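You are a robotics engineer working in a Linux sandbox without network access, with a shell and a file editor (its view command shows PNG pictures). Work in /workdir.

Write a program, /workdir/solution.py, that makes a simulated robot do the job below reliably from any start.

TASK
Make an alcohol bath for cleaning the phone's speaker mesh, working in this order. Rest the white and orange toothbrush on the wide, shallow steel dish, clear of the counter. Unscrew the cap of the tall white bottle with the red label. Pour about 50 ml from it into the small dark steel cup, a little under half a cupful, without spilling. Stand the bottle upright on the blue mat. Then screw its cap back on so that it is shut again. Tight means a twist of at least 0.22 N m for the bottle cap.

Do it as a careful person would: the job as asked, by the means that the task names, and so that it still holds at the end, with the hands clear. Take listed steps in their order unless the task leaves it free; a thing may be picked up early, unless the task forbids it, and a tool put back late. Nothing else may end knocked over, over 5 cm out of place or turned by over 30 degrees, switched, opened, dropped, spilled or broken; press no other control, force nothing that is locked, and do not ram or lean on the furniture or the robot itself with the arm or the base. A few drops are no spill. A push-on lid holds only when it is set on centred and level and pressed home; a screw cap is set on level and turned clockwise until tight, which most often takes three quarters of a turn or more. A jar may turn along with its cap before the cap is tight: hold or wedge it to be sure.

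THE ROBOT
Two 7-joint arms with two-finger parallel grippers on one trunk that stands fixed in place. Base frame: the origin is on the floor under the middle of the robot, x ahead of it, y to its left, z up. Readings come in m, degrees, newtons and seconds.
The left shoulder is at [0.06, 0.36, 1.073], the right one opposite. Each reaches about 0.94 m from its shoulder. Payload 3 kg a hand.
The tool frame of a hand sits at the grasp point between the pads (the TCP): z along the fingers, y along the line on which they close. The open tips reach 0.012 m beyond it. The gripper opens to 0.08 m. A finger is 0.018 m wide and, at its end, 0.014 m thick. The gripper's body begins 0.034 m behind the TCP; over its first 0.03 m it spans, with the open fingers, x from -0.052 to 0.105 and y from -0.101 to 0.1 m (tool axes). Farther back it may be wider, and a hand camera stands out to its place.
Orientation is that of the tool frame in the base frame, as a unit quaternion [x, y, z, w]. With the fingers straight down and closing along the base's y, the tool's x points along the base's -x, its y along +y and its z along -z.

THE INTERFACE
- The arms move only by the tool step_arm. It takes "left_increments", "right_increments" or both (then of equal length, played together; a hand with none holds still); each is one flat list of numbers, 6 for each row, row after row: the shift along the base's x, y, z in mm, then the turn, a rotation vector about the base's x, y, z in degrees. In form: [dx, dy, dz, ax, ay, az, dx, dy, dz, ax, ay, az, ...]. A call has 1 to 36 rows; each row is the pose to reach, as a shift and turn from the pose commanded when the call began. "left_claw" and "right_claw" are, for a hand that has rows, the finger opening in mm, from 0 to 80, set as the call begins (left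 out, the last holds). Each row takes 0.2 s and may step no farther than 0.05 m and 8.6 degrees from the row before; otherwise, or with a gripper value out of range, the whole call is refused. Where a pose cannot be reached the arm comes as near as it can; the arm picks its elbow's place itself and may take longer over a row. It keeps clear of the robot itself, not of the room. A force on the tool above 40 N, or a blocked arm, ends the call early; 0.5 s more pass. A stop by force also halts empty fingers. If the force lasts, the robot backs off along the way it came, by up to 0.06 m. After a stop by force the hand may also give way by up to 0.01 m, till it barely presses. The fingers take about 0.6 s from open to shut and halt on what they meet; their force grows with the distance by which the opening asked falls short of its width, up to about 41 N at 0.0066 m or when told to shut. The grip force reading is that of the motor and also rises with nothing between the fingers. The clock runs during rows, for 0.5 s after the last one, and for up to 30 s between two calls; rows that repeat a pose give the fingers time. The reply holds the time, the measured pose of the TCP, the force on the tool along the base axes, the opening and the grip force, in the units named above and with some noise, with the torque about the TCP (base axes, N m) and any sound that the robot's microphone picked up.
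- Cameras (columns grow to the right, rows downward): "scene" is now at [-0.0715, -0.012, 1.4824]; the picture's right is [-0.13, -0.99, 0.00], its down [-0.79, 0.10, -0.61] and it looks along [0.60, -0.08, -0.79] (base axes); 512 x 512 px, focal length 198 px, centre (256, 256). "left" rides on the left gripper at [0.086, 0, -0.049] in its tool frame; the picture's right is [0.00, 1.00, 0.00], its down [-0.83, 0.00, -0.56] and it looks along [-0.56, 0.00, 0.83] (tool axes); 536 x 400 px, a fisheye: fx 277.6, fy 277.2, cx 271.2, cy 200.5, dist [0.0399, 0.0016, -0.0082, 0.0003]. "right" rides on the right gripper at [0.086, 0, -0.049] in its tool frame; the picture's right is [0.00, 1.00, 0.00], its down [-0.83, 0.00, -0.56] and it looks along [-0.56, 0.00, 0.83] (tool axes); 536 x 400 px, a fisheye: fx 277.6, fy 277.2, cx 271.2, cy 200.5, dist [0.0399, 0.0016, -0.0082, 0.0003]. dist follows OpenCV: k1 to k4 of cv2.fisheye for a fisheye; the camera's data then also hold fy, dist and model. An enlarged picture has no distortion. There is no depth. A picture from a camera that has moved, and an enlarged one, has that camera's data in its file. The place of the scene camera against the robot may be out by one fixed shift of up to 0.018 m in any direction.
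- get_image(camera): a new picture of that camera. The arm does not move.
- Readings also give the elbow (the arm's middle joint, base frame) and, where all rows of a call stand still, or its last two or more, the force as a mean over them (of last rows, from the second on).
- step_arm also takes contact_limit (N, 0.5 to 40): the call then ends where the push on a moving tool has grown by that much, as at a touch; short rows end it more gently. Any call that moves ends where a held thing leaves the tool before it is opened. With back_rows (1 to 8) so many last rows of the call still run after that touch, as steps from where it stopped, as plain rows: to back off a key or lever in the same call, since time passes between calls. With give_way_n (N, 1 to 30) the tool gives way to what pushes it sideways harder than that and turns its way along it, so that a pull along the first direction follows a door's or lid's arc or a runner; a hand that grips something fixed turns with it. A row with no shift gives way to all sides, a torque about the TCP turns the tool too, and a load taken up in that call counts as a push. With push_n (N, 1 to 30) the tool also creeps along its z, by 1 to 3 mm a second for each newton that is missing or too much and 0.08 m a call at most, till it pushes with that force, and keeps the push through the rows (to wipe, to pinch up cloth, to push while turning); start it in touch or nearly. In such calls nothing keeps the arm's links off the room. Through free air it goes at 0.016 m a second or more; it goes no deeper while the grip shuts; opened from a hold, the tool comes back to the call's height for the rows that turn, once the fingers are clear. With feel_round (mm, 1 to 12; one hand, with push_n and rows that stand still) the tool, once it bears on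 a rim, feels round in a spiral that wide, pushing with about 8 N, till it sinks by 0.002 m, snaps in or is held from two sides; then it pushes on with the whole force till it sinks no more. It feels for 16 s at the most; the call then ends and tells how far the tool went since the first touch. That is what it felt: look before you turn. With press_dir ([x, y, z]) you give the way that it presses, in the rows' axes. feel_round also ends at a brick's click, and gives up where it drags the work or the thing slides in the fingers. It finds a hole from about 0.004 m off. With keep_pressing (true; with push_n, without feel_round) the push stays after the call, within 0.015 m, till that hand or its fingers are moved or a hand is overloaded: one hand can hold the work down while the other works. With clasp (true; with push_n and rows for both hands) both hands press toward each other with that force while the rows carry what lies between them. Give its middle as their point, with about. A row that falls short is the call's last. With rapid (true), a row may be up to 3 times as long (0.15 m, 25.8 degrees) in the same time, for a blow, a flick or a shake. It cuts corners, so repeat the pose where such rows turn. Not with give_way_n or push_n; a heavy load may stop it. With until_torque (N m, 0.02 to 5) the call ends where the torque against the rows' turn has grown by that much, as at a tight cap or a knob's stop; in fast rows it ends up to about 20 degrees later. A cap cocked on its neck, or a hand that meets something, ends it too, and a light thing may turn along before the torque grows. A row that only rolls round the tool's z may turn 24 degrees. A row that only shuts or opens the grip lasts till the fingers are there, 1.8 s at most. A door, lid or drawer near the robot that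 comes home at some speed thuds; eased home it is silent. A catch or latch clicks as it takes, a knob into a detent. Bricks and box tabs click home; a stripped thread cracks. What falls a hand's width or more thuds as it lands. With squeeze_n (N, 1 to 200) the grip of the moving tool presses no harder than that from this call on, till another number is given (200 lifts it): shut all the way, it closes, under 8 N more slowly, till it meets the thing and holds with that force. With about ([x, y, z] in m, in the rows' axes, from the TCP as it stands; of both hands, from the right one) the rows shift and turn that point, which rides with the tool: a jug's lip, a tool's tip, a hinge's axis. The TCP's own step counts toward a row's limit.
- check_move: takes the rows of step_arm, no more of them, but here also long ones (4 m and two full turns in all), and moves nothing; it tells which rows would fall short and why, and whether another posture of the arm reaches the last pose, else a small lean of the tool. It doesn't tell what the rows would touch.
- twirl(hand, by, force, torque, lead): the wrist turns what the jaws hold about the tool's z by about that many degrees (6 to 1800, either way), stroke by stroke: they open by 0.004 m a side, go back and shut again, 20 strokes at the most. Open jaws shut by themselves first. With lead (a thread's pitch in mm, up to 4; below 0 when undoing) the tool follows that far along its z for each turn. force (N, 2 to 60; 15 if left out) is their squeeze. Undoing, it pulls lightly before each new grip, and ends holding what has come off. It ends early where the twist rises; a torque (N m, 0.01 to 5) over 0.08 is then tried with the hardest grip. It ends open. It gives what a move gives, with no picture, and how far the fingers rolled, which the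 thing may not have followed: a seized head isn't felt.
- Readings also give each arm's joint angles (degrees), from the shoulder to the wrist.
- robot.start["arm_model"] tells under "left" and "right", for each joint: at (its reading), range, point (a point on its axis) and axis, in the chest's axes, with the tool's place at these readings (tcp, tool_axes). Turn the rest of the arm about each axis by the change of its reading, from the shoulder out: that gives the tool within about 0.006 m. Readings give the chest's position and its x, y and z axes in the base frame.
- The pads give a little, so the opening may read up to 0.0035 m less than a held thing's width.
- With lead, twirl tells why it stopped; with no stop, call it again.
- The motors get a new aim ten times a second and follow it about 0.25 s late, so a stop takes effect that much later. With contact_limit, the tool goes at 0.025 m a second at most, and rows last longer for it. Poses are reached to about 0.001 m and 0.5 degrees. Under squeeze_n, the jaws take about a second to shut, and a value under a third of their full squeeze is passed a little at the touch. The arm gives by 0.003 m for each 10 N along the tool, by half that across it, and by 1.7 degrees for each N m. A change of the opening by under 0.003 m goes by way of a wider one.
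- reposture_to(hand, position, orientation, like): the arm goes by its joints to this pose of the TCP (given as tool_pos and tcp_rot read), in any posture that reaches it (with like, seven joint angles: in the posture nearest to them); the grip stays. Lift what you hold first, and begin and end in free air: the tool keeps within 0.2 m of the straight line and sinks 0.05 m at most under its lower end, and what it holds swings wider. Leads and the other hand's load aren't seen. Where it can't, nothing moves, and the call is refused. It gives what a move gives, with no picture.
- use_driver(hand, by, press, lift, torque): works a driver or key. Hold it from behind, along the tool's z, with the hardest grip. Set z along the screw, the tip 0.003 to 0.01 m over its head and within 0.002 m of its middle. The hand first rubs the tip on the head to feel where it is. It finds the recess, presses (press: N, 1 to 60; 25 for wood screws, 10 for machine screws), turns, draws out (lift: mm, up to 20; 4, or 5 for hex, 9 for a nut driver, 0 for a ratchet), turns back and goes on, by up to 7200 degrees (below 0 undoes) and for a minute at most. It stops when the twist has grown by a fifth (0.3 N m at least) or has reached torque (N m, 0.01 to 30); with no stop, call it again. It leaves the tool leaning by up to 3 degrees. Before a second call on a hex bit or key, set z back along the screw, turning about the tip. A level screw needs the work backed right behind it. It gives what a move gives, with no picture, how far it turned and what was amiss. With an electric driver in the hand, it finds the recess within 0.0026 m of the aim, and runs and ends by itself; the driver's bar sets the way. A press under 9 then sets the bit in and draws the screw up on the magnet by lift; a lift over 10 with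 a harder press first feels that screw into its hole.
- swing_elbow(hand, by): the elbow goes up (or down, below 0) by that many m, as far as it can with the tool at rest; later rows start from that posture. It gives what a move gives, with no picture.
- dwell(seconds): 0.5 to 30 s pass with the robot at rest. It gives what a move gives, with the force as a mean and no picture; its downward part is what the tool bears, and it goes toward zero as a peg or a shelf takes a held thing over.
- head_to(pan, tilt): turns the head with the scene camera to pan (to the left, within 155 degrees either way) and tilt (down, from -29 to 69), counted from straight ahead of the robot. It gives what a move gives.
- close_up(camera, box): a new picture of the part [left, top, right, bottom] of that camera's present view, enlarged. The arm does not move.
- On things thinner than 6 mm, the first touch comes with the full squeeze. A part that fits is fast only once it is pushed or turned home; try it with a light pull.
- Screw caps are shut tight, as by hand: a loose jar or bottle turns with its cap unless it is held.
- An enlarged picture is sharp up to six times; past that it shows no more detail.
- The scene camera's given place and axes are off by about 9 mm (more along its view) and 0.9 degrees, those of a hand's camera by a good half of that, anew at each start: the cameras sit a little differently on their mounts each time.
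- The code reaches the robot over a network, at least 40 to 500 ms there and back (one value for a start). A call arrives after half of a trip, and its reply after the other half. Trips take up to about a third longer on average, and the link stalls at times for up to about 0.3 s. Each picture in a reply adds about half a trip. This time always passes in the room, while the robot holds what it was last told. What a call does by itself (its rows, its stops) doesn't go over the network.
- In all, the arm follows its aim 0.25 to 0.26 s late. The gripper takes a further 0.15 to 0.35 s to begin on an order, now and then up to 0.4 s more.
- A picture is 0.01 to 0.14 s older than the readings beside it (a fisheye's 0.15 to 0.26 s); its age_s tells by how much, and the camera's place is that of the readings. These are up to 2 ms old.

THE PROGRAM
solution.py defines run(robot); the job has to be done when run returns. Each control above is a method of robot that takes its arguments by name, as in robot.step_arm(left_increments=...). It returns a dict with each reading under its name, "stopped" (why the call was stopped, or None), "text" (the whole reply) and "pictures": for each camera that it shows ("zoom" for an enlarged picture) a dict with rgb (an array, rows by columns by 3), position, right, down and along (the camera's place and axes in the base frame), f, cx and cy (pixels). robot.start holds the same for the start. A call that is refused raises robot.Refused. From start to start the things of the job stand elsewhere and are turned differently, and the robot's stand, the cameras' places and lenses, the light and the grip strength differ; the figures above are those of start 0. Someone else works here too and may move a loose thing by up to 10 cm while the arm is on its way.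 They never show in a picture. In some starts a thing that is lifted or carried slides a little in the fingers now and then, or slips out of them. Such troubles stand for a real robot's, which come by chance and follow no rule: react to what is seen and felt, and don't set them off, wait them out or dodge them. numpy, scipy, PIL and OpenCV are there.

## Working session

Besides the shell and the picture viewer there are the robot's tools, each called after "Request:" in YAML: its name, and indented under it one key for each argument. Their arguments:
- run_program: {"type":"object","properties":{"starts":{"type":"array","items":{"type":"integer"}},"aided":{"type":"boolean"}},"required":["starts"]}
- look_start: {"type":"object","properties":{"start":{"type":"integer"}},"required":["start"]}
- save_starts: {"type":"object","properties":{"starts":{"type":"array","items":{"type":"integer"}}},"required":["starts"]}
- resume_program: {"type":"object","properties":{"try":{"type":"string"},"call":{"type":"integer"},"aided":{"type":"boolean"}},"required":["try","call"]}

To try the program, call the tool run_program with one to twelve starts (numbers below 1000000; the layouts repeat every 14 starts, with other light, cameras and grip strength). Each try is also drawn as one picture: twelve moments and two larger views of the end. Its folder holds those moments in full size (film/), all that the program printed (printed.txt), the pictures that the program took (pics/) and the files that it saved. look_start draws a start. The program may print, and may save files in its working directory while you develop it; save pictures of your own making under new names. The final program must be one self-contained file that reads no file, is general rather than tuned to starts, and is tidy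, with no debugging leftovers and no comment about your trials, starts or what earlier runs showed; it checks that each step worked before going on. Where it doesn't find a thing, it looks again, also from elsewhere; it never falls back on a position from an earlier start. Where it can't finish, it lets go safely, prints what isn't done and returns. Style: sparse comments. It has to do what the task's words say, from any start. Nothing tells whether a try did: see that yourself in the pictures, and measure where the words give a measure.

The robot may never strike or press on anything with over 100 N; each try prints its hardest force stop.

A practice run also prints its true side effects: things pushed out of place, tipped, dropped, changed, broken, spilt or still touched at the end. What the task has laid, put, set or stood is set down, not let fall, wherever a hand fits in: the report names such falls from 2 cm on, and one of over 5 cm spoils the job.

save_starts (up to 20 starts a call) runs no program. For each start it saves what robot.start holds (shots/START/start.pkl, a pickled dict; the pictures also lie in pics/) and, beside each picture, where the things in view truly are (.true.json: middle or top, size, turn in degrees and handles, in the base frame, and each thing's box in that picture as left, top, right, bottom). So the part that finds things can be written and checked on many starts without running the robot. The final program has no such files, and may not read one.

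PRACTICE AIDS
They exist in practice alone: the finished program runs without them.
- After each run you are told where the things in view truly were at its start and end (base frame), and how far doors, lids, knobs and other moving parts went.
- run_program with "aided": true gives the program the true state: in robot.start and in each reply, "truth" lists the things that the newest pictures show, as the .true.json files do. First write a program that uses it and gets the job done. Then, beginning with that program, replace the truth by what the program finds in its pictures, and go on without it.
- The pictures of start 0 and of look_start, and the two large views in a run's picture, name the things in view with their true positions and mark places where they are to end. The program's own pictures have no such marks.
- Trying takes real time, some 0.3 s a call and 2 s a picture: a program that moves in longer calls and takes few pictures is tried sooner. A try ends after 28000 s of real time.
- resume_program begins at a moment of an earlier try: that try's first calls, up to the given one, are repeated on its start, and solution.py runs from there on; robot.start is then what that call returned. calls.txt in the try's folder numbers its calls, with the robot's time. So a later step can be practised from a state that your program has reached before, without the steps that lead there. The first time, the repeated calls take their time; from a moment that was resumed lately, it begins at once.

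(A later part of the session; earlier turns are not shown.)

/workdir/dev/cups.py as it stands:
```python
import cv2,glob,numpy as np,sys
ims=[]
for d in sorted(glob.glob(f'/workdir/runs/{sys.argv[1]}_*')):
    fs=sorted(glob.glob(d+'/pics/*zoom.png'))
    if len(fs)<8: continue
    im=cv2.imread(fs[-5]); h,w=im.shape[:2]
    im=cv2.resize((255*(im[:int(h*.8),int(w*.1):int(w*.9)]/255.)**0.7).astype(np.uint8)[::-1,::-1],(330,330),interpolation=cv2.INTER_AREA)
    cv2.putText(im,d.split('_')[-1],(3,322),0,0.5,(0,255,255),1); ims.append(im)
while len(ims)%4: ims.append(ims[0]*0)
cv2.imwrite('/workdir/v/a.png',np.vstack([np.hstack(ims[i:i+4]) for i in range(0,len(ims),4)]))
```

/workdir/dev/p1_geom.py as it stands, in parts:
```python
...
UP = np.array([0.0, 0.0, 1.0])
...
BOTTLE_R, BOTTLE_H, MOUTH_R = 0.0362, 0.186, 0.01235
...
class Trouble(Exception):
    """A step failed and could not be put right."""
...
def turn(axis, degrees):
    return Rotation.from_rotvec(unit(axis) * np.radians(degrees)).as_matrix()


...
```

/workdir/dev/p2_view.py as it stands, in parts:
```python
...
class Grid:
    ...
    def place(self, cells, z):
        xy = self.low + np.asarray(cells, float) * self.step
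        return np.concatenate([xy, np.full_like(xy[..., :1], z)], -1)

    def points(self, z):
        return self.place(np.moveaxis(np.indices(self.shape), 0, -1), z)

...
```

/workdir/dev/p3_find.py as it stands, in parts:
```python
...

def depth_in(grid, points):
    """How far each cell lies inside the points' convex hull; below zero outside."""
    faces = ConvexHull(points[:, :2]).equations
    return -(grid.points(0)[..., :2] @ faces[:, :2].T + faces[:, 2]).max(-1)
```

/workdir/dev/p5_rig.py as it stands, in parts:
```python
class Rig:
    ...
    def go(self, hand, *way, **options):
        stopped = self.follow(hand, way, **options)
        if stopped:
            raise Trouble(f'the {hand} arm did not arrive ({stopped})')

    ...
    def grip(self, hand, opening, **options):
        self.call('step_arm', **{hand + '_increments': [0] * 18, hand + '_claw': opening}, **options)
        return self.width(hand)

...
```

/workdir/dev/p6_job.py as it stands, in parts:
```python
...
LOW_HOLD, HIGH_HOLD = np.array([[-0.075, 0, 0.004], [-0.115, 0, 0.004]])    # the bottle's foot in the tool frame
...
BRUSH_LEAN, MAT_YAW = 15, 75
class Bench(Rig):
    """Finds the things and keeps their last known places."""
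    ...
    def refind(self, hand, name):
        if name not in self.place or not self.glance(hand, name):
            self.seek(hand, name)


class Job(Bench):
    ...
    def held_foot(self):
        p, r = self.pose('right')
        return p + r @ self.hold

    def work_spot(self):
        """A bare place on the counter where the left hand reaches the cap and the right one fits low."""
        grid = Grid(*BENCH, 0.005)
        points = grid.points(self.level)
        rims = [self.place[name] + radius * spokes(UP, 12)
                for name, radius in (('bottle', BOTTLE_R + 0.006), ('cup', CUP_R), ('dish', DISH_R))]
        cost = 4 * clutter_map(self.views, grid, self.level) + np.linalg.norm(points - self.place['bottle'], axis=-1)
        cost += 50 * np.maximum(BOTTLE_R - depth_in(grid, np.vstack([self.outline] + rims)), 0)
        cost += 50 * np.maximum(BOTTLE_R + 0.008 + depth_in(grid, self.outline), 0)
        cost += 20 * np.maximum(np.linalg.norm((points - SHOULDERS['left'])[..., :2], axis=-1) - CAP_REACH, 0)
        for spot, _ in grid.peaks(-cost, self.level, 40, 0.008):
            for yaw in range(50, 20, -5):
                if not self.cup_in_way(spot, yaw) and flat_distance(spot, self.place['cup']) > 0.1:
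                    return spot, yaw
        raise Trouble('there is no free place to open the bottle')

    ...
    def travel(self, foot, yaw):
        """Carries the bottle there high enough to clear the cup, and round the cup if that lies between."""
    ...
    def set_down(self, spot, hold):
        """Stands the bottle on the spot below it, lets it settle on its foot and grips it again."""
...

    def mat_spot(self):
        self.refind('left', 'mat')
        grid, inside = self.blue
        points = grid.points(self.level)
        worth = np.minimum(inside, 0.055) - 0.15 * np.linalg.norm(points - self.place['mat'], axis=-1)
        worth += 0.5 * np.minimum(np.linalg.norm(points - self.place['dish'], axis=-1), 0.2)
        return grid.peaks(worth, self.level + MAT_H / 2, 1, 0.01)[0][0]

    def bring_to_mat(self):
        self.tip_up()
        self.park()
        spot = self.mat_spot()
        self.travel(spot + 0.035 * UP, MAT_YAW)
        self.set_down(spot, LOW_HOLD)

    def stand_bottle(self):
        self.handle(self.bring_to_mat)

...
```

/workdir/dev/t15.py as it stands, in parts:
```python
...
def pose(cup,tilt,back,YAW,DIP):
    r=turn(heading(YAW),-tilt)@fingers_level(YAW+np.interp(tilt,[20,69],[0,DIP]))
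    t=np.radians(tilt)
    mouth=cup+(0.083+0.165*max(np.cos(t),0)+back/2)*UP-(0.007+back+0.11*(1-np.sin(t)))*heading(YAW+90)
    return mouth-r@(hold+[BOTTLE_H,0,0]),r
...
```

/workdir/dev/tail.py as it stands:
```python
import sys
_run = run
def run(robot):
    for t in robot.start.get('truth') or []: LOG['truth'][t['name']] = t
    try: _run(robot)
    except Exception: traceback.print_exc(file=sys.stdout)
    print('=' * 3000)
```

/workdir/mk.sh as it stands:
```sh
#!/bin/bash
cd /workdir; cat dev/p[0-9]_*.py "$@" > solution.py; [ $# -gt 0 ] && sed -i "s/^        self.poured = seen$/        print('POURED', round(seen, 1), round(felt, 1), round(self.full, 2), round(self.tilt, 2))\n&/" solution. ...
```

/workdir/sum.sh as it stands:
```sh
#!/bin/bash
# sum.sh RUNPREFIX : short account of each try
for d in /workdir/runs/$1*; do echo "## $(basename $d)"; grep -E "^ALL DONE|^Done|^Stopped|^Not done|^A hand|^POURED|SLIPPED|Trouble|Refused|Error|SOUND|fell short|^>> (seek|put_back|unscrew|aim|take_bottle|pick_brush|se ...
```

View /workdir/v/a.png

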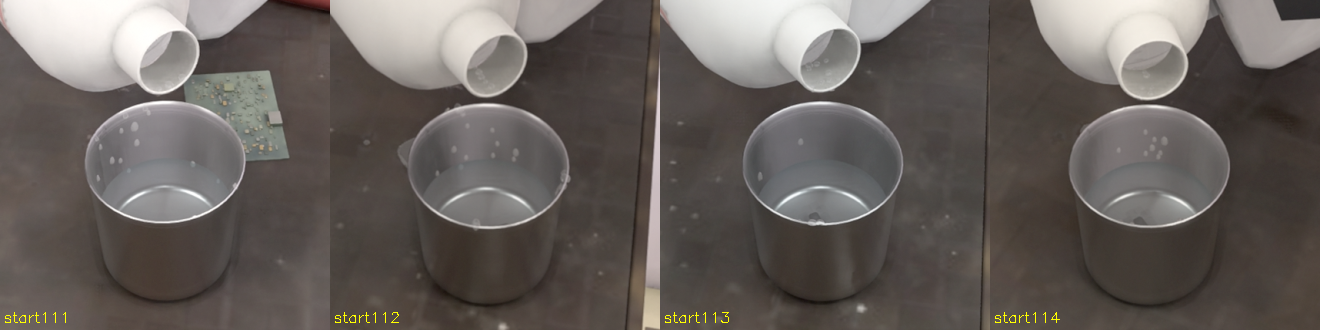

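```bash
cd /workdir && python3 - <<'EOF'
s=open('dev/p3_find.py').read()
old=s[s.index("def depth_in("):]
new='''def depth_in(points, corners):
    """How far each point lies inside the corners' convex hull; below zero outside."""
    faces = ConvexHull(corners[:, :2]).equations
    return -(points[..., :2] @ faces[:, :2].T + faces[:, 2]).max(-1)


'''
s=s.replace(old,new); open('dev/p3_find.py','w').write(s)
s=open('dev/p6_job.py').read()
s=s.replace("depth_in(grid, ","depth_in(points, ")
s=s.replace("""    def mat_spot(self):
        self.refind('left', 'mat')
""","""    def mat_spot(self):
""")
old=s[s.index("        spot = self.mat_spot()\n"):s.index("    def stand_bottle(")]
new='''        self.refind('left', 'mat')
        for _ in range(3):
            spot = self.mat_spot()
            self.travel(spot + 0.035 * UP, MAT_YAW)
            if self.glance('left', 'mat') and depth_in(spot, self.outline) > BOTTLE_R:
                return self.set_down(spot, LOW_HOLD)
        raise Trouble('no place on the mat was reached')

'''
s=s.replace(old,new)
open('dev/p6_job.py','w').write(s)
EOF
cat > dev/inject.py <<'EOF'

LAYOUTS = [(.545,-.196),(.487,-.173),(.519,-.372),(.621,-.279),(.535,-.125),(.467,-.353),(.553,-.226),(.501,-.328),(.516,-.173),(.571,-.182),(.597,-.227),(.549,-.292),(.517,-.193),(.495,-.188)]
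def layout(self):
    if not hasattr(self, 'L'): self.L = int(np.argmin(np.linalg.norm(np.array(LAYOUTS) - self.place['bottle'][:2], axis=1))); print('LAYOUT', self.L)
    return self.L
DONE = set()
def hook(method, when, L, action):
    f = getattr(Job, method)
    def g(self, *a, **k):
        def fire():
            if layout(self) == L and (method, when, L) not in DONE:
                DONE.add((method, when, L)); print('INJECT', method, when); action(self)
        if when == 'before': fire()
        r = f(self, *a, **k)
        if when == 'after': fire()
        return r
    setattr(Job, method, g)
def shift(name, dx, dy, turned=0):
    def act(self):
        self.place[name] = self.place[name] + [dx, dy, 0]
        if turned: self.tail = turn(UP, turned) @ self.tail
    return act
def fail(self): raise Trouble('injected')
def lose(self):
    self.grip('right', 80); p, r = self.pose('right'); self.go('right', (p - 0.07 * r[:, 2], r)); self.grip('right', 0)
def mat(self):
    grid, inside = self.blue; grid.low = grid.low + [-0.02, -0.098]; self.place['mat'] = self.place['mat'] + [-0.02, -0.098, 0]
def bottle(dx, dy):
    def act(self):
        f = self.refind
        def g(hand, name):
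            f(hand, name)
            if name == 'bottle': shift(name, dx, dy)(self); self.refind = f
        self.refind = g
    return act
_survey = Job.survey
def survey(self):
    _survey(self); layout(self)
Job.survey = survey
for h in HOOKS(): hook(*h)
_glance = Bench.glance
def glance(self, hand, name):
    r = _glance(self, hand, name)
    if name == 'mat': print('   MATDEPTH', r, round(float(depth_in(self.held_foot(), self.outline)), 3))
    return r
Bench.glance = glance
EOF
cat > dev/hooks1.py <<'EOF'

HOOKS = lambda: [('lay_brush','before',3,shift('brush',.07,.06,25)), ('put_brush','before',4,shift('dish',-.06,.075)),
  ('lay_brush','before',5,shift('brush',-.08,-.05,-30)), ('put_brush','before',6,shift('dish',.02,-.095)),
  ('take_bottle','before',5,bottle(.02,.095)), ('take_bottle','before',6,bottle(-.08,-.05)), ('take_bottle','before',7,bottle(.07,.07)),
  ('take_bottle','before',4,bottle(.06,-.075)),
  ('fill_cup','before',8,shift('cup',.06,-.075)), ('fill_cup','before',9,shift('cup',-.075,.06)), ('watch_cup','after',3,shift('cup',-.05,-.05)),
  ('mat_spot','before',10,mat), ('aim','after',11,fail), ('pick_brush','after',12,fail), ('carry','before',0,lose), ('measure','after',13,shift('cup',.04,.06))]
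EOF
./mk.sh dev/log.py dev/hooks1.py dev/inject.py dev/tail.py
```

```text
1480 solution.py
```

Request:
run_program:
  starts: [115,116,117,118,119,120,121,122,123,124,125,126]
  aided: true

```text
start 115: the program ran to its end; ended at 663 s after 298 calls; force stops 0; side effects: none; picture: runs/027_start115/film.png
truly, at the start (base frame, m): toothbrush middle [0.556, -0.017, 0.809], turned -113.0 degrees; steel parts dish middle [0.85, 0.06, 0.821], turned -90.0 degrees; alcohol bottle middle [0.621, -0.279, 0.893], turned 34.0 degrees; steel rinse cup middle [0.684, -0.479, 0.826], turned 179.0 degrees; silicone repair mat middle [0.628, 0.087, 0.802], turned -90.0 degrees; bottle cap middle [0.621, -0.279, 0.98], turned 34.0 degrees; sim tray middle [0.721, 0.086, 0.803], turned -100.0 degrees; pink screwdriver middle [0.748, 0.018, 0.806], turned 83.0 degrees; pink swivel cap middle [0.755, 0.073, 0.808], turned to -0.0 degrees (shut 0.0, open 360.0); pry pick middle [0.621, 0.193, 0.802], turned -80.0 degrees; phone back cover middle [0.73, 0.173, 0.808], turned 94.0 degrees; tape roll middle [0.808, -0.046, 0.816], turned -31.0 degrees; glue tube middle [0.758, -0.099, 0.809], turned -165.0 degrees; microfibre cloth middle [0.688, -0.174, 0.805]; red lead middle [0.726, -0.348, 0.805]; black wrapper middle [0.687, -0.249, 0.8]
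truly, at the end (base frame, m): toothbrush middle [0.884, 0.045, 0.838], turned 161.0 degrees; steel parts dish middle [0.85, 0.06, 0.821], turned -90.0 degrees; alcohol bottle middle [0.617, 0.099, 0.895], turned 64.0 degrees; steel rinse cup middle [0.684, -0.479, 0.826], turned 179.0 degrees; silicone repair mat middle [0.628, 0.087, 0.802], turned -90.0 degrees; bottle cap middle [0.617, 0.099, 0.982], turned -136.0 degrees; sim tray middle [0.721, 0.086, 0.803], turned -100.0 degrees; sim card middle [0.721, 0.087, 0.803], turned -101.0 degrees; pink screwdriver middle [0.748, 0.018, 0.806], turned 83.0 degrees; pink swivel cap middle [0.755, 0.073, 0.808], turned to 0.0 degrees (shut 0.0, open 360.0); pry pick middle [0.621, 0.193, 0.802], turned -80.0 degrees; phone back cover middle [0.73, 0.173, 0.808], turned 94.0 degrees; glue tube middle [0.758, -0.099, 0.809], turned -165.0 degrees; opened phone middle [0.569, 0.34, 0.81], turned -80.0 degrees; tape roll middle [0.808, -0.046, 0.816], turned -31.0 degrees; microfibre cloth middle [0.688, -0.174, 0.805]
truly, parts that move: pink swivel cap turns from 0 (shut) to 360 (open) degrees: -0 at the start, -0 to -0 on the way, 0 at the end; green swivel cap turns from 0 (shut) to 360 (open) degrees: 0 at the start, 0 to 0 on the way, 0 at the end
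================================================================================================================================================================================================================================================================================================================================================================================================================================================================================================================================================================================================================================================================================================================================================================================================================================================================================================================================================================================================================================================================================================================================================================================================================================================================================================================================================================================================================================================================================================================================================================================================================================================================================================================================================================================================================================================================================================================================================================================================================================================================================================================================================================================================================================================================================================================================================================================================================================================================================================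===================================================================================================

start 116: the program ran to its end; ended at 709 s after 265 calls; force stops 0; side effects: none; picture: runs/027_start116/film.png
truly, at the start (base frame, m): toothbrush middle [0.506, 0.033, 0.809], turned -113.0 degrees; steel parts dish middle [0.8, 0.11, 0.821], turned -90.0 degrees; alcohol bottle middle [0.535, -0.125, 0.893], turned 84.0 degrees; steel rinse cup middle [0.517, -0.384, 0.826], turned -152.0 degrees; silicone repair mat middle [0.578, 0.137, 0.802], turned -90.0 degrees; bottle cap middle [0.535, -0.125, 0.98], turned 84.0 degrees; phone back cover middle [0.68, 0.223, 0.808], turned 94.0 degrees; pry pick middle [0.571, 0.243, 0.802], turned -80.0 degrees; sim card middle [0.671, 0.137, 0.803], turned -101.0 degrees; sim tray middle [0.671, 0.136, 0.803], turned -100.0 degrees; pink swivel cap middle [0.705, 0.123, 0.808], turned to -0.0 degrees (shut 0.0, open 360.0); pink screwdriver middle [0.698, 0.068, 0.806], turned 83.0 degrees; used display pouch middle [0.618, 0.387, 0.806], turned 169.0 degrees; lens blister middle [0.762, 0.343, 0.802], turned -93.0 degrees; spare camera lens middle [0.767, 0.343, 0.802], turned -93.0 degrees; opened phone middle [0.519, 0.39, 0.811], turned -80.0 degrees
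truly, at the end (base frame, m): toothbrush middle [0.83, 0.098, 0.836], turned 163.0 degrees; steel parts dish middle [0.8, 0.11, 0.821], turned -90.0 degrees; alcohol bottle middle [0.575, 0.134, 0.895], turned 104.0 degrees; steel rinse cup middle [0.517, -0.384, 0.826], turned -152.0 degrees; silicone repair mat middle [0.578, 0.137, 0.802], turned -90.0 degrees; bottle cap middle [0.575, 0.134, 0.982], turned 66.0 degrees; sim tray middle [0.672, 0.136, 0.803], turned -99.0 degrees; pink screwdriver middle [0.698, 0.068, 0.806], turned 83.0 degrees; sim card middle [0.671, 0.137, 0.803], turned -101.0 degrees; pink swivel cap middle [0.705, 0.123, 0.808], turned to 0.0 degrees (shut 0.0, open 360.0); pry pick middle [0.572, 0.243, 0.802], turned -80.0 degrees; glue tube middle [0.708, -0.049, 0.809], turned -165.0 degrees; tape roll middle [0.758, 0.004, 0.816], turned -31.0 degrees; phone back cover middle [0.68, 0.223, 0.808], turned 94.0 degrees; microfibre cloth middle [0.637, -0.125, 0.805]; opened phone middle [0.519, 0.39, 0.81], turned -80.0 degrees
truly, parts that move: pink swivel cap turns from 0 (shut) to 360 (open) degrees: -0 at the start, -0 to -0 on the way, 0 at the end
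================================================================================================================================================================================================================================================================================================================================================================================================================================================================================================================================================================================================================================================================================================================================================================================================================================================================================================================================================================================================================================================================================================================================================================================================================================================================================================================================================================================================================================================================================================================================================================================================================================================================================================================================================================================================================================================================================================================================================================================================================================================================================================================================================================================================================================================================================================================================================================================================================================================================================================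===================================================================================================

start 117: the program ran to its end; ended at 668 s after 287 calls; force stops 0; side effects: none; picture: runs/027_start117/film.png
truly, at the start (base frame, m): toothbrush middle [0.456, 0.033, 0.809], turned -113.0 degrees; steel parts dish middle [0.75, 0.11, 0.821], turned -90.0 degrees; alcohol bottle middle [0.467, -0.353, 0.893], turned -1.0 degrees; steel rinse cup middle [0.57, -0.446, 0.826], turned 126.0 degrees; silicone repair mat middle [0.528, 0.137, 0.802], turned -90.0 degrees; bottle cap middle [0.467, -0.353, 0.98], turned -1.0 degrees; pink screwdriver middle [0.648, 0.068, 0.806], turned 83.0 degrees; main board middle [0.5, -0.53, 0.801], turned -78.0 degrees; microfibre cloth middle [0.588, -0.124, 0.805]; glue tube middle [0.658, -0.049, 0.809], turned -165.0 degrees; sim tray middle [0.621, 0.136, 0.803], turned -100.0 degrees; pink swivel cap middle [0.655, 0.123, 0.808], turned to -0.0 degrees (shut 0.0, open 360.0); tape roll middle [0.708, 0.004, 0.816], turned -31.0 degrees; red lead middle [0.626, -0.298, 0.805]; camera module middle [0.625, -0.149, 0.806], turned -115.0 degrees; old battery middle [0.64, -0.132, 0.802], turned -124.0 degrees
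truly, at the end (base frame, m): toothbrush middle [0.782, 0.096, 0.837], turned 163.0 degrees; steel parts dish middle [0.75, 0.11, 0.821], turned -90.0 degrees; alcohol bottle middle [0.526, 0.142, 0.895], turned 24.0 degrees; steel rinse cup middle [0.57, -0.446, 0.826], turned 126.0 degrees; silicone repair mat middle [0.528, 0.137, 0.802], turned -90.0 degrees; bottle cap middle [0.526, 0.142, 0.982], turned -2.0 degrees; sim tray middle [0.621, 0.136, 0.803], turned -100.0 degrees; pink screwdriver middle [0.648, 0.068, 0.806], turned 83.0 degrees; sim card middle [0.621, 0.137, 0.803], turned -101.0 degrees; pink swivel cap middle [0.655, 0.123, 0.808], turned to -0.0 degrees (shut 0.0, open 360.0); glue tube middle [0.658, -0.049, 0.809], turned -165.0 degrees; pry pick middle [0.521, 0.243, 0.802], turned -80.0 degrees; tape roll middle [0.708, 0.004, 0.816], turned -31.0 degrees; phone back cover middle [0.63, 0.223, 0.808], turned 94.0 degrees; microfibre cloth middle [0.588, -0.124, 0.805]; old battery middle [0.64, -0.132, 0.802], turned -124.0 degrees
truly, parts that move: pink swivel cap turns from 0 (shut) to 360 (open) degrees: -0 at the start, -0 to -0 on the way, -0 at the end
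================================================================================================================================================================================================================================================================================================================================================================================================================================================================================================================================================================================================================================================================================================================================================================================================================================================================================================================================================================================================================================================================================================================================================================================================================================================================================================================================================================================================================================================================================================================================================================================================================================================================================================================================================================================================================================================================================================================================================================================================================================================================================================================================================================================================================================================================================================================================================================================================================================================================================================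===================================================================================================

start 118: the program ran to its end; ended at 674 s after 253 calls; force stops 0; side effects: none; picture: runs/027_start118/film.png
truly, at the start (base frame, m): toothbrush middle [0.506, -0.017, 0.809], turned -113.0 degrees; steel parts dish middle [0.8, 0.06, 0.821], turned -90.0 degrees; alcohol bottle middle [0.553, -0.226, 0.893], turned 9.0 degrees; steel rinse cup middle [0.56, -0.355, 0.826], turned -60.0 degrees; silicone repair mat middle [0.578, 0.087, 0.802], turned -90.0 degrees; bottle cap middle [0.553, -0.226, 0.98], turned 9.0 degrees; speaker mesh middle [0.56, -0.355, 0.805], turned -60.0 degrees; red lead middle [0.676, -0.348, 0.805]; battery pack middle [0.726, -0.376, 0.815], turned -37.0 degrees; black wrapper middle [0.637, -0.249, 0.8]; main board middle [0.55, -0.58, 0.801], turned -78.0 degrees; camera module middle [0.675, -0.199, 0.806], turned -115.0 degrees; teal phone middle [0.756, -0.264, 0.806], turned -89.0 degrees; microfibre cloth middle [0.637, -0.174, 0.805]; old battery middle [0.69, -0.182, 0.802], turned -124.0 degrees
truly, at the end (base frame, m): toothbrush middle [0.831, 0.046, 0.836], turned 160.0 degrees; steel parts dish middle [0.8, 0.06, 0.821], turned -90.0 degrees; alcohol bottle middle [0.575, 0.086, 0.895], turned 39.0 degrees; steel rinse cup middle [0.56, -0.355, 0.826], turned -60.0 degrees; silicone repair mat middle [0.578, 0.087, 0.802], turned -90.0 degrees; bottle cap middle [0.575, 0.086, 0.982], turned 11.0 degrees; sim tray middle [0.671, 0.086, 0.803], turned -100.0 degrees; sim card middle [0.671, 0.087, 0.803], turned -101.0 degrees; pink screwdriver middle [0.698, 0.018, 0.806],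 turned 83.0 degrees; pink swivel cap middle [0.705, 0.073, 0.808], turned to -0.0 degrees (shut 0.0, open 360.0); glue tube middle [0.708, -0.099, 0.809], turned -165.0 degrees; pry pick middle [0.571, 0.193, 0.802], turned -80.0 degrees; tape roll middle [0.758, -0.046, 0.816], turned -31.0 degrees; phone back cover middle [0.68, 0.173, 0.808], turned 94.0 degrees; microfibre cloth middle [0.637, -0.174, 0.805]; opened phone middle [0.519, 0.34, 0.81], turned -80.0 degrees
truly, parts that move: pink swivel cap turns from 0 (shut) to 360 (open) degrees: -0 at the start, -0 to -0 on the way, -0 at the end
=========================================================================================================================================================================================================================================================================================================================================================================================================================================================================================================================================================================================================================================================================================================================================================================================================================================================================================================================================================================================================================================================================================================================================================================================================================================================================================================================================================================================================================================================================================================================================================================================================================================================================================================================================================================================================================================================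==========================================================================================================================================================================================================================================================================================================================================================================================================================================================================================================================================================================================================================================================================================================================================

start 119: the program ran to its end; ended at 792 s after 284 calls; force stops 0; side effects: none; picture: runs/027_start119/film.png
truly, at the start (base frame, m): toothbrush middle [0.506, -0.017, 0.809], turned -113.0 degrees; steel parts dish middle [0.8, 0.06, 0.821], turned -90.0 degrees; alcohol bottle middle [0.501, -0.328, 0.893], turned 71.0 degrees; steel rinse cup middle [0.594, -0.492, 0.826], turned -153.0 degrees; silicone repair mat middle [0.578, 0.087, 0.802], turned -90.0 degrees; bottle cap middle [0.501, -0.328, 0.98], turned 71.0 degrees; pink screwdriver middle [0.698, 0.018, 0.806], turned 83.0 degrees; sim tray middle [0.671, 0.086, 0.803], turned -100.0 degrees; pink swivel cap middle [0.705, 0.073, 0.808], turned to -0.0 degrees (shut 0.0, open 360.0); glue tube middle [0.708, -0.099, 0.809], turned -165.0 degrees; tape roll middle [0.758, -0.046, 0.816], turned -31.0 degrees; microfibre cloth middle [0.637, -0.175, 0.805]; old battery middle [0.69, -0.182, 0.802], turned -124.0 degrees; camera module middle [0.675, -0.199, 0.806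], turned -115.0 degrees; phone back cover middle [0.68, 0.173, 0.808], turned 94.0 degrees; pry pick middle [0.571, 0.193, 0.802], turned -80.0 degrees
truly, at the end (base frame, m): toothbrush middle [0.829, 0.045, 0.836], turned 160.0 degrees; steel parts dish middle [0.8, 0.06, 0.821], turned -90.0 degrees; alcohol bottle middle [0.577, 0.086, 0.895], turned 101.0 degrees; steel rinse cup middle [0.594, -0.492, 0.826], turned -153.0 degrees; silicone repair mat middle [0.578, 0.087, 0.802], turned -90.0 degrees; bottle cap middle [0.577, 0.086, 0.982], turned 75.0 degrees; sim tray middle [0.672, 0.086, 0.803], turned -99.0 degrees; sim card middle [0.672, 0.087, 0.803], turned -101.0 degrees; pink screwdriver middle [0.698, 0.018, 0.806], turned 84.0 degrees; pink swivel cap middle [0.705, 0.073, 0.808], turned to 0.0 degrees (shut 0.0, open 360.0); glue tube middle [0.708, -0.099, 0.809], turned -165.0 degrees; pry pick middle [0.572, 0.193, 0.802], turned -80.0 degrees; tape roll middle [0.758, -0.046, 0.816], turned -31.0 degrees; phone back cover middle [0.681, 0.173, 0.808], turned 94.0 degrees; microfibre cloth middle [0.637, -0.175, 0.805]; opened phone middle [0.519, 0.34, 0.81], turned -80.0 degrees
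truly, parts that move: pink swivel cap turns from 0 (shut) to 360 (open) degrees: -0 at the start, -0 to -0 on the way, 0 at the end; red swivel cap turns from 0 (shut) to 360 (open) degrees: 0.1 at the start, 0.1 to 0.1 on the way, 0.1 at the end; green swivel cap turns from 0 (shut) to 360 (open) degrees: 0 at the start, 0 to 0 on the way, 0 at the end
==========================================================================================================================================================================================================================================================================================================================================================================================================================================================================================================================================================================================================================================================================================================================================================================================================================================================================================================================================================================================================================================================================================================================================================================================================================================================================================================================================================================================================================================================================================================================================================================================================================================================================================================================================================================================================================================================================================================================================================================================================================================================================================================================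=========================================================================================================================================================================================================================================================================================================================================================================================================================================================================

start 120: the program ran to its end; ended at 683 s after 256 calls; force stops 0; side effects: none; picture: runs/027_start120/film.png
truly, at the start (base frame, m): toothbrush middle [0.506, 0.033, 0.809], turned -113.0 degrees; steel parts dish middle [0.8, 0.11, 0.821], turned -90.0 degrees; alcohol bottle middle [0.516, -0.173, 0.893], turned -114.0 degrees; steel rinse cup middle [0.494, -0.304, 0.826], turned 15.0 degrees; silicone repair mat middle [0.578, 0.137, 0.802], turned -90.0 degrees; bottle cap middle [0.516, -0.173, 0.98], turned -114.0 degrees; speaker mesh middle [0.494, -0.304, 0.805], turned 15.0 degrees; sim tray middle [0.671, 0.136, 0.803], turned -100.0 degrees; pink swivel cap middle [0.705, 0.123, 0.808], turned to -0.0 degrees (shut 0.0, open 360.0); pink screwdriver middle [0.698, 0.068, 0.806], turned 83.0 degrees; phone back cover middle [0.68, 0.223, 0.808], turned 94.0 degrees; pry pick middle [0.571, 0.243, 0.802], turned -80.0 degrees; tape roll middle [0.758, 0.004, 0.816], turned -31.0 degrees; red lead middle [0.676, -0.298, 0.805]; black wrapper middle [0.637, -0.199, 0.8]; glue tube middle [0.708, -0.049, 0.809], turned -165.0 degrees
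truly, at the end (base frame, m): toothbrush middle [0.826, 0.099, 0.835], turned 163.0 degrees; steel parts dish middle [0.8, 0.11, 0.821], turned -90.0 degrees; alcohol bottle middle [0.578, 0.141, 0.895], turned -103.0 degrees; steel rinse cup middle [0.494, -0.304, 0.826], turned 15.0 degrees; silicone repair mat middle [0.578, 0.137, 0.802], turned -90.0 degrees; bottle cap middle [0.578, 0.141, 0.982], turned -133.0 degrees; sim tray middle [0.671, 0.136, 0.803], turned -100.0 degrees; pink screwdriver middle [0.698, 0.068, 0.806], turned 83.0 degrees; sim card middle [0.671, 0.137, 0.803], turned -101.0 degrees; pink swivel cap middle [0.705, 0.123, 0.808], turned to -0.0 degrees (shut 0.0, open 360.0); glue tube middle [0.708, -0.049, 0.809], turned -165.0 degrees; pry pick middle [0.571, 0.243, 0.802], turned -80.0 degrees; tape roll middle [0.758, 0.004, 0.816], turned -31.0 degrees; phone back cover middle [0.68, 0.223, 0.808], turned 94.0 degrees; microfibre cloth middle [0.637, -0.125, 0.805]; opened phone middle [0.519, 0.39, 0.81], turned -80.0 degrees
truly, parts that move: pink swivel cap turns from 0 (shut) to 360 (open) degrees: -0 at the start, -0 to -0 on the way, -0 at the end
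================================================================================================================================================================================================================================================================================================================================================================================================================================================================================================================================================================================================================================================================================================================================================================================================================================================================================================================================================================================================================================================================================================================================================================================================================================================================================================================================================================================================================================================================================================================================================================================================================================================================================================================================================================================================================================================================================================================================================================================================================================================================================================================================================================================================================================================================================================================================================================================================================================================================================================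===================================================================================================

start 121: the program ran to its end; ended at 661 s after 265 calls; force stops 0; side effects: none; picture: runs/027_start121/film.png
truly, at the start (base frame, m): toothbrush middle [0.556, 0.033, 0.809], turned -113.0 degrees; steel parts dish middle [0.85, 0.11, 0.821], turned -90.0 degrees; alcohol bottle middle [0.571, -0.182, 0.893], turned 39.0 degrees; steel rinse cup middle [0.588, -0.412, 0.826], turned -75.0 degrees; silicone repair mat middle [0.628, 0.137, 0.802], turned -90.0 degrees; bottle cap middle [0.571, -0.182, 0.98], turned 39.0 degrees; main board middle [0.6, -0.53, 0.801], turned -78.0 degrees; pry pick middle [0.621, 0.243, 0.802], turned -80.0 degrees; sim tray middle [0.721, 0.136, 0.803], turned -100.0 degrees; pink screwdriver middle [0.748, 0.068, 0.806], turned 83.0 degrees; pink swivel cap middle [0.755, 0.123, 0.808], turned to -0.0 degrees (shut 0.0, open 360.0); red lead middle [0.726, -0.298, 0.805]; phone back cover middle [0.73, 0.223, 0.808], turned 94.0 degrees; battery pack middle [0.776, -0.326, 0.815], turned -37.0 degrees; glue tube middle [0.758, -0.049, 0.809], turned -165.0 degrees; black wrapper middle [0.687, -0.199, 0.8]
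truly, at the end (base frame, m): toothbrush middle [0.876, 0.1, 0.835], turned 165.0 degrees; steel parts dish middle [0.85, 0.11, 0.821], turned -90.0 degrees; alcohol bottle middle [0.627, 0.135, 0.895], turned 73.0 degrees; steel rinse cup middle [0.588, -0.412, 0.826], turned -75.0 degrees; silicone repair mat middle [0.628, 0.137, 0.802], turned -90.0 degrees; bottle cap middle [0.627, 0.135, 0.982], turned -130.0 degrees; sim tray middle [0.721, 0.136, 0.803], turned -100.0 degrees; pink screwdriver middle [0.748, 0.068, 0.806], turned 83.0 degrees; sim card middle [0.721, 0.137, 0.803], turned -101.0 degrees; pink swivel cap middle [0.755, 0.123, 0.808], turned to 0.0 degrees (shut 0.0, open 360.0); glue tube middle [0.758, -0.049, 0.809], turned -165.0 degrees; pry pick middle [0.622, 0.243, 0.802], turned -80.0 degrees; tape roll middle [0.808, 0.004, 0.816], turned -31.0 degrees; phone back cover middle [0.73, 0.223, 0.808], turned 94.0 degrees; microfibre cloth middle [0.688, -0.124, 0.805]; opened phone middle [0.569, 0.39, 0.81], turned -80.0 degrees
truly, parts that move: pink swivel cap turns from 0 (shut) to 360 (open) degrees: -0 at the start, -0 to -0 on the way, 0 at the end
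================================================================================================================================================================================================================================================================================================================================================================================================================================================================================================================================================================================================================================================================================================================================================================================================================================================================================================================================================================================================================================================================================================================================================================================================================================================================================================================================================================================================================================================================================================================================================================================================================================================================================================================================================================================================================================================================================================================================================================================================================================================================================================================================================================================================================================================================================================================================================================================================================================================================================================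===================================================================================================

start 122: the program ran to its end; ended at 654 s after 242 calls; force stops 0; side effects: none; picture: runs/027_start122/film.png
truly, at the start (base frame, m): toothbrush middle [0.556, 0.033, 0.809], turned -113.0 degrees; steel parts dish middle [0.85, 0.11, 0.821], turned -90.0 degrees; alcohol bottle middle [0.597, -0.227, 0.893], turned 112.0 degrees; steel rinse cup middle [0.538, -0.451, 0.826], turned 113.0 degrees; silicone repair mat middle [0.628, 0.137, 0.802], turned -90.0 degrees; bottle cap middle [0.597, -0.227, 0.98], turned 112.0 degrees; main board middle [0.6, -0.53, 0.801], turned -78.0 degrees; black wrapper middle [0.687, -0.199, 0.8]; red lead middle [0.726, -0.298, 0.805]
truly, at the end (base frame, m): toothbrush middle [0.876, 0.098, 0.835], turned 164.0 degrees; steel parts dish middle [0.85, 0.11, 0.821], turned -90.0 degrees; alcohol bottle middle [0.627, 0.137, 0.895], turned 143.0 degrees; steel rinse cup middle [0.538, -0.451, 0.826], turned 113.0 degrees; silicone repair mat middle [0.628, 0.137, 0.802], turned -90.0 degrees; bottle cap middle [0.627, 0.137, 0.982], turned -59.0 degrees; sim tray middle [0.721, 0.136, 0.803], turned -99.0 degrees; sim card middle [0.721, 0.137, 0.803], turned -101.0 degrees; pink screwdriver middle [0.748, 0.068, 0.806], turned 83.0 degrees; pink swivel cap middle [0.755, 0.123, 0.808], turned to 0.0 degrees (shut 0.0, open 360.0); pry pick middle [0.621, 0.243, 0.802], turned -80.0 degrees; glue tube middle [0.758, -0.049, 0.809], turned -165.0 degrees; tape roll middle [0.808, 0.004, 0.816], turned -31.0 degrees; phone back cover middle [0.73, 0.223, 0.808], turned 94.0 degrees; microfibre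 cloth middle [0.687, -0.125, 0.805]; opened phone middle [0.569, 0.39, 0.81], turned -80.0 degrees
truly, parts that move: pink swivel cap turns from 0 (shut) to 360 (open) degrees: -0 at the start, -0 to -0 on the way, 0 at the end
======================================================================================================================================================================================================================================================================================================================================================================================================================================================================================================================================================================================================================================================================================================================================================================================================================================================================================================================================================================================================================================================================================================================================================================================================================================================================================================================================================================================================================================================================================================================================================================================================================================================================================================================================================================================================================================================================================================================================================================================================================================================================================================================================================================================================================================================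=============================================================================================================================================================================================================================================================================================================================================

start 123: the program ran to its end; ended at 359 s after 157 calls; force stops 0; side effects: none; picture: runs/027_start123/film.png
truly, at the start (base frame, m): toothbrush middle [0.506, -0.017, 0.809], turned -113.0 degrees; steel parts dish middle [0.8, 0.06, 0.821], turned -90.0 degrees; alcohol bottle middle [0.549, -0.292, 0.893], turned -131.0 degrees; steel rinse cup middle [0.655, -0.516, 0.826], turned 70.0 degrees; silicone repair mat middle [0.578, 0.087, 0.802], turned -90.0 degrees; bottle cap middle [0.549, -0.292, 0.98], turned -131.0 degrees; main board middle [0.55, -0.58, 0.801], turned -78.0 degrees; sim tray middle [0.671, 0.086, 0.803], turned -100.0 degrees; pink swivel cap middle [0.705, 0.073, 0.808], turned to -0.0 degrees (shut 0.0, open 360.0); pink screwdriver middle [0.698, 0.018, 0.806], turned 83.0 degrees; red lead middle [0.676, -0.348, 0.805]; pry pick middle [0.571, 0.193, 0.802], turned -80.0 degrees; phone back cover middle [0.68, 0.173, 0.808], turned 94.0 degrees; black wrapper middle [0.637, -0.249, 0.8]; tape roll middle [0.758, -0.046, 0.816], turned -31.0 degrees; glue tube middle [0.708, -0.099, 0.809], turned -165.0 degrees
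truly, at the end (base frame, m): toothbrush middle [0.831, 0.047, 0.836], turned 160.0 degrees; steel parts dish middle [0.8, 0.06, 0.821], turned -90.0 degrees; alcohol bottle middle [0.531, -0.194, 0.893], turned -125.0 degrees; steel rinse cup middle [0.655, -0.516, 0.826], turned 70.0 degrees; silicone repair mat middle [0.578, 0.087, 0.802], turned -90.0 degrees; black wrapper middle [0.637, -0.249, 0.8]; bottle cap middle [0.537, 0.199, 0.811], turned 175.0 degrees; microfibre cloth middle [0.638, -0.174, 0.805]; pry pick middle [0.571, 0.193, 0.802], turned -80.0 degrees; camera module middle [0.675, -0.199, 0.806], turned -115.0 degrees; opened phone middle [0.519, 0.34, 0.81], turned -80.0 degrees; red lead middle [0.676, -0.348, 0.805]; old battery middle [0.69, -0.182, 0.802], turned -124.0 degrees; used display pouch middle [0.618, 0.338, 0.805], turned 169.0 degrees; phone back cover middle [0.68, 0.173, 0.808], turned 94.0 degrees; lead connector middle [0.704, -0.313, 0.802], turned -100.0 degrees
truly, parts that move: pink swivel cap turns from 0 (shut) to 360 (open) degrees: -0 at the start, -0 to -0 on the way, -0 at the end
===================================================================================================================================================================================================================================================================================================================================================================================================================================================================================================================================================================================================================================================================================================================================================================================================================================================================================================================================================================================================================================================================================================================================================================================================================================================================================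================================================================================================================================================================================================================================================================================================================================================================================================================================================================================================================================================================================================================================================================================================================================================================================================================================================================================================================================================================================================================================================================================================================================================================================================================================================================================================================

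start 124: the program ran to its end; ended at 63 s after 35 calls; force stops 0; side effects: none; picture: runs/027_start124/film.png
truly, at the start (base frame, m): toothbrush middle [0.506, 0.033, 0.809], turned -113.0 degrees; steel parts dish middle [0.8, 0.11, 0.821], turned -90.0 degrees; alcohol bottle middle [0.517, -0.193, 0.893], turned -111.0 degrees; steel rinse cup middle [0.59, -0.432, 0.826], turned 87.0 degrees; silicone repair mat middle [0.578, 0.137, 0.802], turned -90.0 degrees; bottle cap middle [0.517, -0.193, 0.98], turned -111.0 degrees; red lead middle [0.676, -0.298, 0.805]; black wrapper middle [0.637, -0.199, 0.8]; battery pack middle [0.726, -0.326, 0.815], turned -37.0 degrees; main board middle [0.55, -0.53, 0.801], turned -78.0 degrees; short lead middle [0.732, -0.283, 0.803]; microfibre cloth middle [0.638, -0.124, 0.805]; camera module middle [0.675, -0.149, 0.806], turned -115.0 degrees; old battery middle [0.69, -0.132, 0.802], turned -124.0 degrees; teal phone middle [0.756, -0.214, 0.806], turned -89.0 degrees; sim tray middle [0.671, 0.136, 0.803], turned -100.0 degrees
truly, at the end (base frame, m): toothbrush middle [0.539, 0.245, 0.807], turned -86.0 degrees; steel parts dish middle [0.8, 0.11, 0.821], turned -90.0 degrees; alcohol bottle middle [0.517, -0.193, 0.893], turned -111.0 degrees; steel rinse cup middle [0.59, -0.432, 0.826], turned 87.0 degrees; silicone repair mat middle [0.578, 0.137, 0.802], turned -90.0 degrees; bottle cap middle [0.517, -0.193, 0.98], turned -111.0 degrees; pry pick middle [0.571, 0.243, 0.802], turned -80.0 degrees; phone back cover middle [0.68, 0.223, 0.808], turned 94.0 degrees; speaker mesh middle [0.59, -0.432, 0.805], turned 87.0 degrees; sim card middle [0.671, 0.137, 0.803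], turned -101.0 degrees; sim tray middle [0.671, 0.136, 0.803], turned -99.0 degrees; opened phone middle [0.519, 0.39, 0.81], turned -80.0 degrees; red lead middle [0.676, -0.298, 0.805]; used display pouch middle [0.618, 0.388, 0.805], turned 169.0 degrees; pink swivel cap middle [0.705, 0.123, 0.808], turned to -0.0 degrees (shut 0.0, open 360.0); battery pack middle [0.726, -0.326, 0.815], turned -37.0 degrees
truly, parts that move: pink swivel cap turns from 0 (shut) to 360 (open) degrees: -0 at the start, -0 to -0 on the way, -0 at the end
======================================================================================================================================================================================================================================================================================================================================================================================================================================================================================================================================================================================================================================================================================================================================================================================================================================================================================================================================================================================================================================================================================================================================================================================================================================================================================================================================================================================================================================================================================================================================================================================================================================================================================================================================================================================================================================================================================================================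=============================================================================================================================================================================================================================================================================================================================================================================================================================================================================================================================================================================================================================================================================

start 125: the program ran to its end; ended at 708 s after 322 calls; force stops 0; side effects: none; picture: runs/027_start125/film.png
truly, at the start (base frame, m): toothbrush middle [0.456, 0.033, 0.809], turned -113.0 degrees; steel parts dish middle [0.75, 0.11, 0.821], turned -90.0 degrees; alcohol bottle middle [0.495, -0.188, 0.893], turned 132.0 degrees; steel rinse cup middle [0.521, -0.449, 0.826], turned 175.0 degrees; silicone repair mat middle [0.528, 0.137, 0.802], turned -90.0 degrees; bottle cap middle [0.495, -0.188, 0.98], turned 132.0 degrees; battery pack middle [0.675, -0.326, 0.815], turned -37.0 degrees; red lead middle [0.626, -0.298, 0.805]; lead connector middle [0.654, -0.263, 0.802], turned -100.0 degrees; short lead middle [0.682, -0.283, 0.803]; speaker mesh middle [0.521, -0.449, 0.805], turned 175.0 degrees; black wrapper middle [0.587, -0.199, 0.8]; teal phone middle [0.706, -0.214, 0.806], turned -89.0 degrees; camera module middle [0.625, -0.149, 0.806], turned -115.0 degrees; microfibre cloth middle [0.587, -0.125, 0.805]; old battery middle [0.64, -0.132, 0.802], turned -124.0 degrees
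truly, at the end (base frame, m): toothbrush middle [0.773, 0.092, 0.835], turned 160.0 degrees; steel parts dish middle [0.75, 0.11, 0.821], turned -90.0 degrees; alcohol bottle middle [0.526, 0.137, 0.895], turned 148.0 degrees; steel rinse cup middle [0.521, -0.449, 0.826], turned 175.0 degrees; silicone repair mat middle [0.528, 0.137, 0.802], turned -90.0 degrees; bottle cap middle [0.526, 0.137, 0.982], turned 123.0 degrees; sim tray middle [0.621, 0.136, 0.803], turned -100.0 degrees; sim card middle [0.621, 0.137, 0.803], turned -101.0 degrees; pink screwdriver middle [0.648, 0.068, 0.806], turned 83.0 degrees; pink swivel cap middle [0.655, 0.123, 0.808], turned to -0.0 degrees (shut 0.0, open 360.0); pry pick middle [0.521, 0.243, 0.802], turned -80.0 degrees; glue tube middle [0.658, -0.049, 0.809], turned -165.0 degrees; phone back cover middle [0.63, 0.223, 0.808], turned 94.0 degrees; tape roll middle [0.708, 0.004, 0.816], turned -31.0 degrees; microfibre cloth middle [0.587, -0.125, 0.805]; old battery middle [0.64, -0.132, 0.802], turned -124.0 degrees
truly, parts that move: pink swivel cap turns from 0 (shut) to 360 (open) degrees: -0 at the start, -0 to -0 on the way, -0 at the end
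================================================================================================================================================================================================================================================================================================================================================================================================================================================================================================================================================================================================================================================================================================================================================================================================================================================================================================================================================================================================================================================================================================================================================================================================================================================================================================================================================================================================================================================================================================================================================================================================================================================================================================================================================================================================================================================================================================================================================================================================================================================================================================================================================================================================================================================================================================================================================================================================================================================================================================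===================================================================================================

start 126: the program ran to its end; ended at 653 s after 300 calls; force stops 0; side effects: none; picture: runs/027_start126/film.png
truly, at the start (base frame, m): toothbrush middle [0.556, 0.033, 0.809], turned -113.0 degrees; steel parts dish middle [0.85, 0.11, 0.821], turned -90.0 degrees; alcohol bottle middle [0.545, -0.196, 0.893], turned -27.0 degrees; steel rinse cup middle [0.573, -0.346, 0.826], turned -151.0 degrees; silicone repair mat middle [0.628, 0.137, 0.802], turned -90.0 degrees; bottle cap middle [0.545, -0.196, 0.98], turned -27.0 degrees; pry pick middle [0.621, 0.243, 0.802], turned -80.0 degrees; phone back cover middle [0.73, 0.223, 0.808], turned 94.0 degrees; sim tray middle [0.721, 0.136, 0.803], turned -100.0 degrees; pink swivel cap middle [0.755, 0.123, 0.808], turned to -0.0 degrees (shut 0.0, open 360.0); pink screwdriver middle [0.748, 0.068, 0.806], turned 83.0 degrees
truly, at the end (base frame, m): toothbrush middle [0.883, 0.097, 0.837], turned 166.0 degrees; steel parts dish middle [0.85, 0.11, 0.821], turned -90.0 degrees; alcohol bottle middle [0.625, 0.141, 0.895], turned -11.0 degrees; steel rinse cup middle [0.573, -0.346, 0.826], turned -151.0 degrees; silicone repair mat middle [0.628, 0.137, 0.802], turned -90.0 degrees; bottle cap middle [0.625, 0.141, 0.982], turned 125.0 degrees; sim tray middle [0.721, 0.136, 0.803], turned -100.0 degrees; sim card middle [0.721, 0.137, 0.803], turned -101.0 degrees; pink screwdriver middle [0.748, 0.068, 0.806], turned 83.0 degrees; pink swivel cap middle [0.755, 0.123, 0.808], turned to 0.0 degrees (shut 0.0, open 360.0); pry pick middle [0.621, 0.243, 0.802], turned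 -80.0 degrees; glue tube middle [0.758, -0.049, 0.809], turned -165.0 degrees; phone back cover middle [0.73, 0.223, 0.808], turned 94.0 degrees; tape roll middle [0.808, 0.004, 0.816], turned -31.0 degrees; microfibre cloth middle [0.687, -0.125, 0.805]; opened phone middle [0.569, 0.39, 0.81], turned -80.0 degrees
truly, parts that move: pink swivel cap turns from 0 (shut) to 360 (open) degrees: -0 at the start, -0 to -0 on the way, 0 at the end
===========================================================================================================================================================================================================================================================================================================================================================================================================================================================================================================================================================================================================================================================================================================================================================================================================================================================================================================================================================================================================================================================================================================================================================================================================================================================================================================================================================================================================================================================================================================================================================================================================================================================================================================================================================================================================================================================================================================================================================================================================================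========================================================================================================================================================================================================================================================================================================================================================================================================================================================================================================================================================================
```

```bash
cd /workdir; ./sum.sh 027 | cut -c1-420; for d in runs/027*; do echo -n "$d "; grep -hE "INJECT|MATDEPTH|Traceback|Stopped|>> seek|SLIPPED" $d/printed.txt | tr -s ' ' | cut -c1-90 | tr '\n' ';'; echo; done; python3 dev/cups.py 027
```

```text
## 027_start115
pick_brush;seek (left,brush);pick_brush;put_brush;take_bottle;unscrew; -271.0 off;aim (81.0000);POURED 25.1 18.8 2.42 88.2;POURED 43.3 46.1 2.42 89.1;POURED 44.0 38.3 2.42 89.4;POURED 44.0 53.9 2.42 89.7;POURED 50.8 44.2 2.42 90.0;seat_cap; 262.0 tight;Done: the cup holds about 51 ml.;
75/75 
## 027_start116
pick_brush;put_brush;take_bottle;unscrew; -441.0 off;aim (81.0000);POURED 15.0 20.1 2.41 88.2;POURED 41.5 40.9 2.41 89.1;POURED 50.2 45.5 2.41 89.44;seat_cap; sank; 232.0 tight;Done: the cup holds about 50 ml.;
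116/116 76/76 
## 027_start117
pick_brush;put_brush;take_bottle;unscrew; -431.0 off;aim (81.0000);POURED 0.0 -5.2 2.4 84.6;POURED 16.2 5.2 2.4 87.9;POURED 36.6 28.6 2.4 88.8;POURED 50.2 44.2 2.4 89.34;seat_cap; 222.0 tight;Done: the cup holds about 50 ml.;
114/116 74/75 
## 027_start118
pick_brush;put_brush;take_bottle;unscrew; -441.0 off;aim (81.0000);POURED 12.7 20.8 2.47 88.2;POURED 31.7 29.9 2.47 89.1;POURED 54.0 57.1 2.47 89.83;seat_cap; sank; 262.0 tight;Done: the cup holds about 54 ml.;
113/115 73/75 
## 027_start119
pick_brush;put_brush;take_bottle;seek (right,bottle);seek (right,bottle);unscrew; -441.0 off;aim (81.0000);POURED 11.5 14.9 2.44 88.2;POURED 43.3 44.8 2.44 89.1;POURED 43.3 44.8 2.44 89.4;POURED 50.8 51.3 2.44 89.4;seat_cap; sank; 262.0 tight;Done: the cup holds about 51 ml.;
73/75 
## 027_start120
pick_brush;put_brush;take_bottle;unscrew; -441.0 off;aim (81.0000);POURED 22.7 21.4 2.41 88.2;POURED 43.3 40.9 2.41 89.1;POURED 43.3 57.8 2.41 89.4;POURED 43.3 34.4 2.41 89.7;POURED 43.3 53.9 2.41 90.0;POURED 51.4 57.1 2.41 90.3;seat_cap; sank; 262.0 tight;Done: the cup holds about 51 ml.;
116/116 75/76 
## 027_start121
pick_brush;put_brush;take_bottle;unscrew; -271.0 off;aim (81.0000);POURED 38.4 28.6 2.41 89.4;POURED 40.2 35.1 2.41 89.86;POURED 48.9 46.1 2.41 90.25;seat_cap; , tilt: [-9.2, 39.5]; 232.0 tight;Done: the cup holds about 49 ml.;
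73/75 89/90 
## 027_start122
pick_brush;put_brush;take_bottle;unscrew; -271.0 off;aim (81.0000);POURED 50.8 50.6 2.44 89.4;seat_cap; , tilt: [-12.2, 53.7]; 232.0 tight;Done: the cup holds about 51 ml.;
113/116 73/75 
## 027_start123
pick_brush;put_brush;take_bottle;unscrew; -441.0 off;aim (81.0000);put_back;Stopped: injected. Not done: pouring 50 ml into the cup, standing the bottle on the mat, shutting the bottle.;
75/75 
## 027_start124
pick_brush;Stopped: injected. Not done: resting the toothbrush on the dish, opening the bottle, pouring 50 ml into the cup, standing the bottle on the mat, shutt;

## 027_start125
pick_brush;seek (left,brush);pick_brush;put_brush;take_bottle;unscrew; -441.0 off;aim (81.0000);POURED 23.3 26.0 2.41 88.2;aim (81.0000);POURED 31.1 33.8 2.41 88.2;POURED 37.8 26.0 2.41 88.96;POURED 40.9 55.8 2.41 89.44;POURED 52.1 48.7 2.41 89.81;seat_cap; 222.0 tight;Done: the cup holds about 52 ml.;
74/75 
## 027_start126
pick_brush;put_brush;take_bottle; SLIPPED the bottle slipped out of the fingers;take_bottle;seek (right,cup);seek (right,bottle);unscrew; -271.0 off;aim (81.0000);POURED 16.2 22.1 2.41 88.2;POURED 21.5 19.5 2.41 89.1;POURED 50.8 46.1 2.41 90.0;seat_cap; 252.0 tight;Done: the cup holds about 51 ml.;
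112/115 112/142 113/116 73/74 78/80 
runs/027_start115 INJECT lay_brush before;>> seek (left,brush);INJECT watch_cup after; MATDEPTH True -0.534; MATDEPTH True 0.056;
runs/027_start116 INJECT put_brush before;INJECT take_bottle before; MATDEPTH True -0.467; MATDEPTH True 0.066;
runs/027_start117 INJECT lay_brush before;INJECT take_bottle before; MATDEPTH True -0.535; MATDEPTH True 0.097;
runs/027_start118 INJECT put_brush before;INJECT take_bottle before; MATDEPTH True -0.392; MATDEPTH True 0.066;
runs/027_start119 INJECT take_bottle before;>> seek (right,bottle);>> seek (right,bottle); MATDEPTH True -0.537; MATDEPTH True 0.065;
runs/027_start120 INJECT fill_cup before; MATDEPTH True -0.389; MATDEPTH True 0.064;
runs/027_start121 INJECT fill_cup before; MATDEPTH True -0.486; MATDEPTH True 0.069;
runs/027_start122  MATDEPTH True -0.536;INJECT mat_spot before; MATDEPTH True 0.034; MATDEPTH True 0.063;
runs/027_start123 INJECT aim after;Stopped: injected. Not done: pouring 50 ml into the cup, standing the bottle on the mat, s;
runs/027_start124 INJECT pick_brush after;Stopped: injected. Not done: resting the toothbrush on the dish, opening the bottle, pouri;
runs/027_start125 >> seek (left,brush);INJECT measure after; MATDEPTH True -0.535; MATDEPTH True 0.092;
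runs/027_start126 INJECT carry before; SLIPPED the bottle slipped out of the fingers;>> seek (right,cup);>> seek (right,bottle); MATDEPTH True -0.432; MATDEPTH True 0.052;
```

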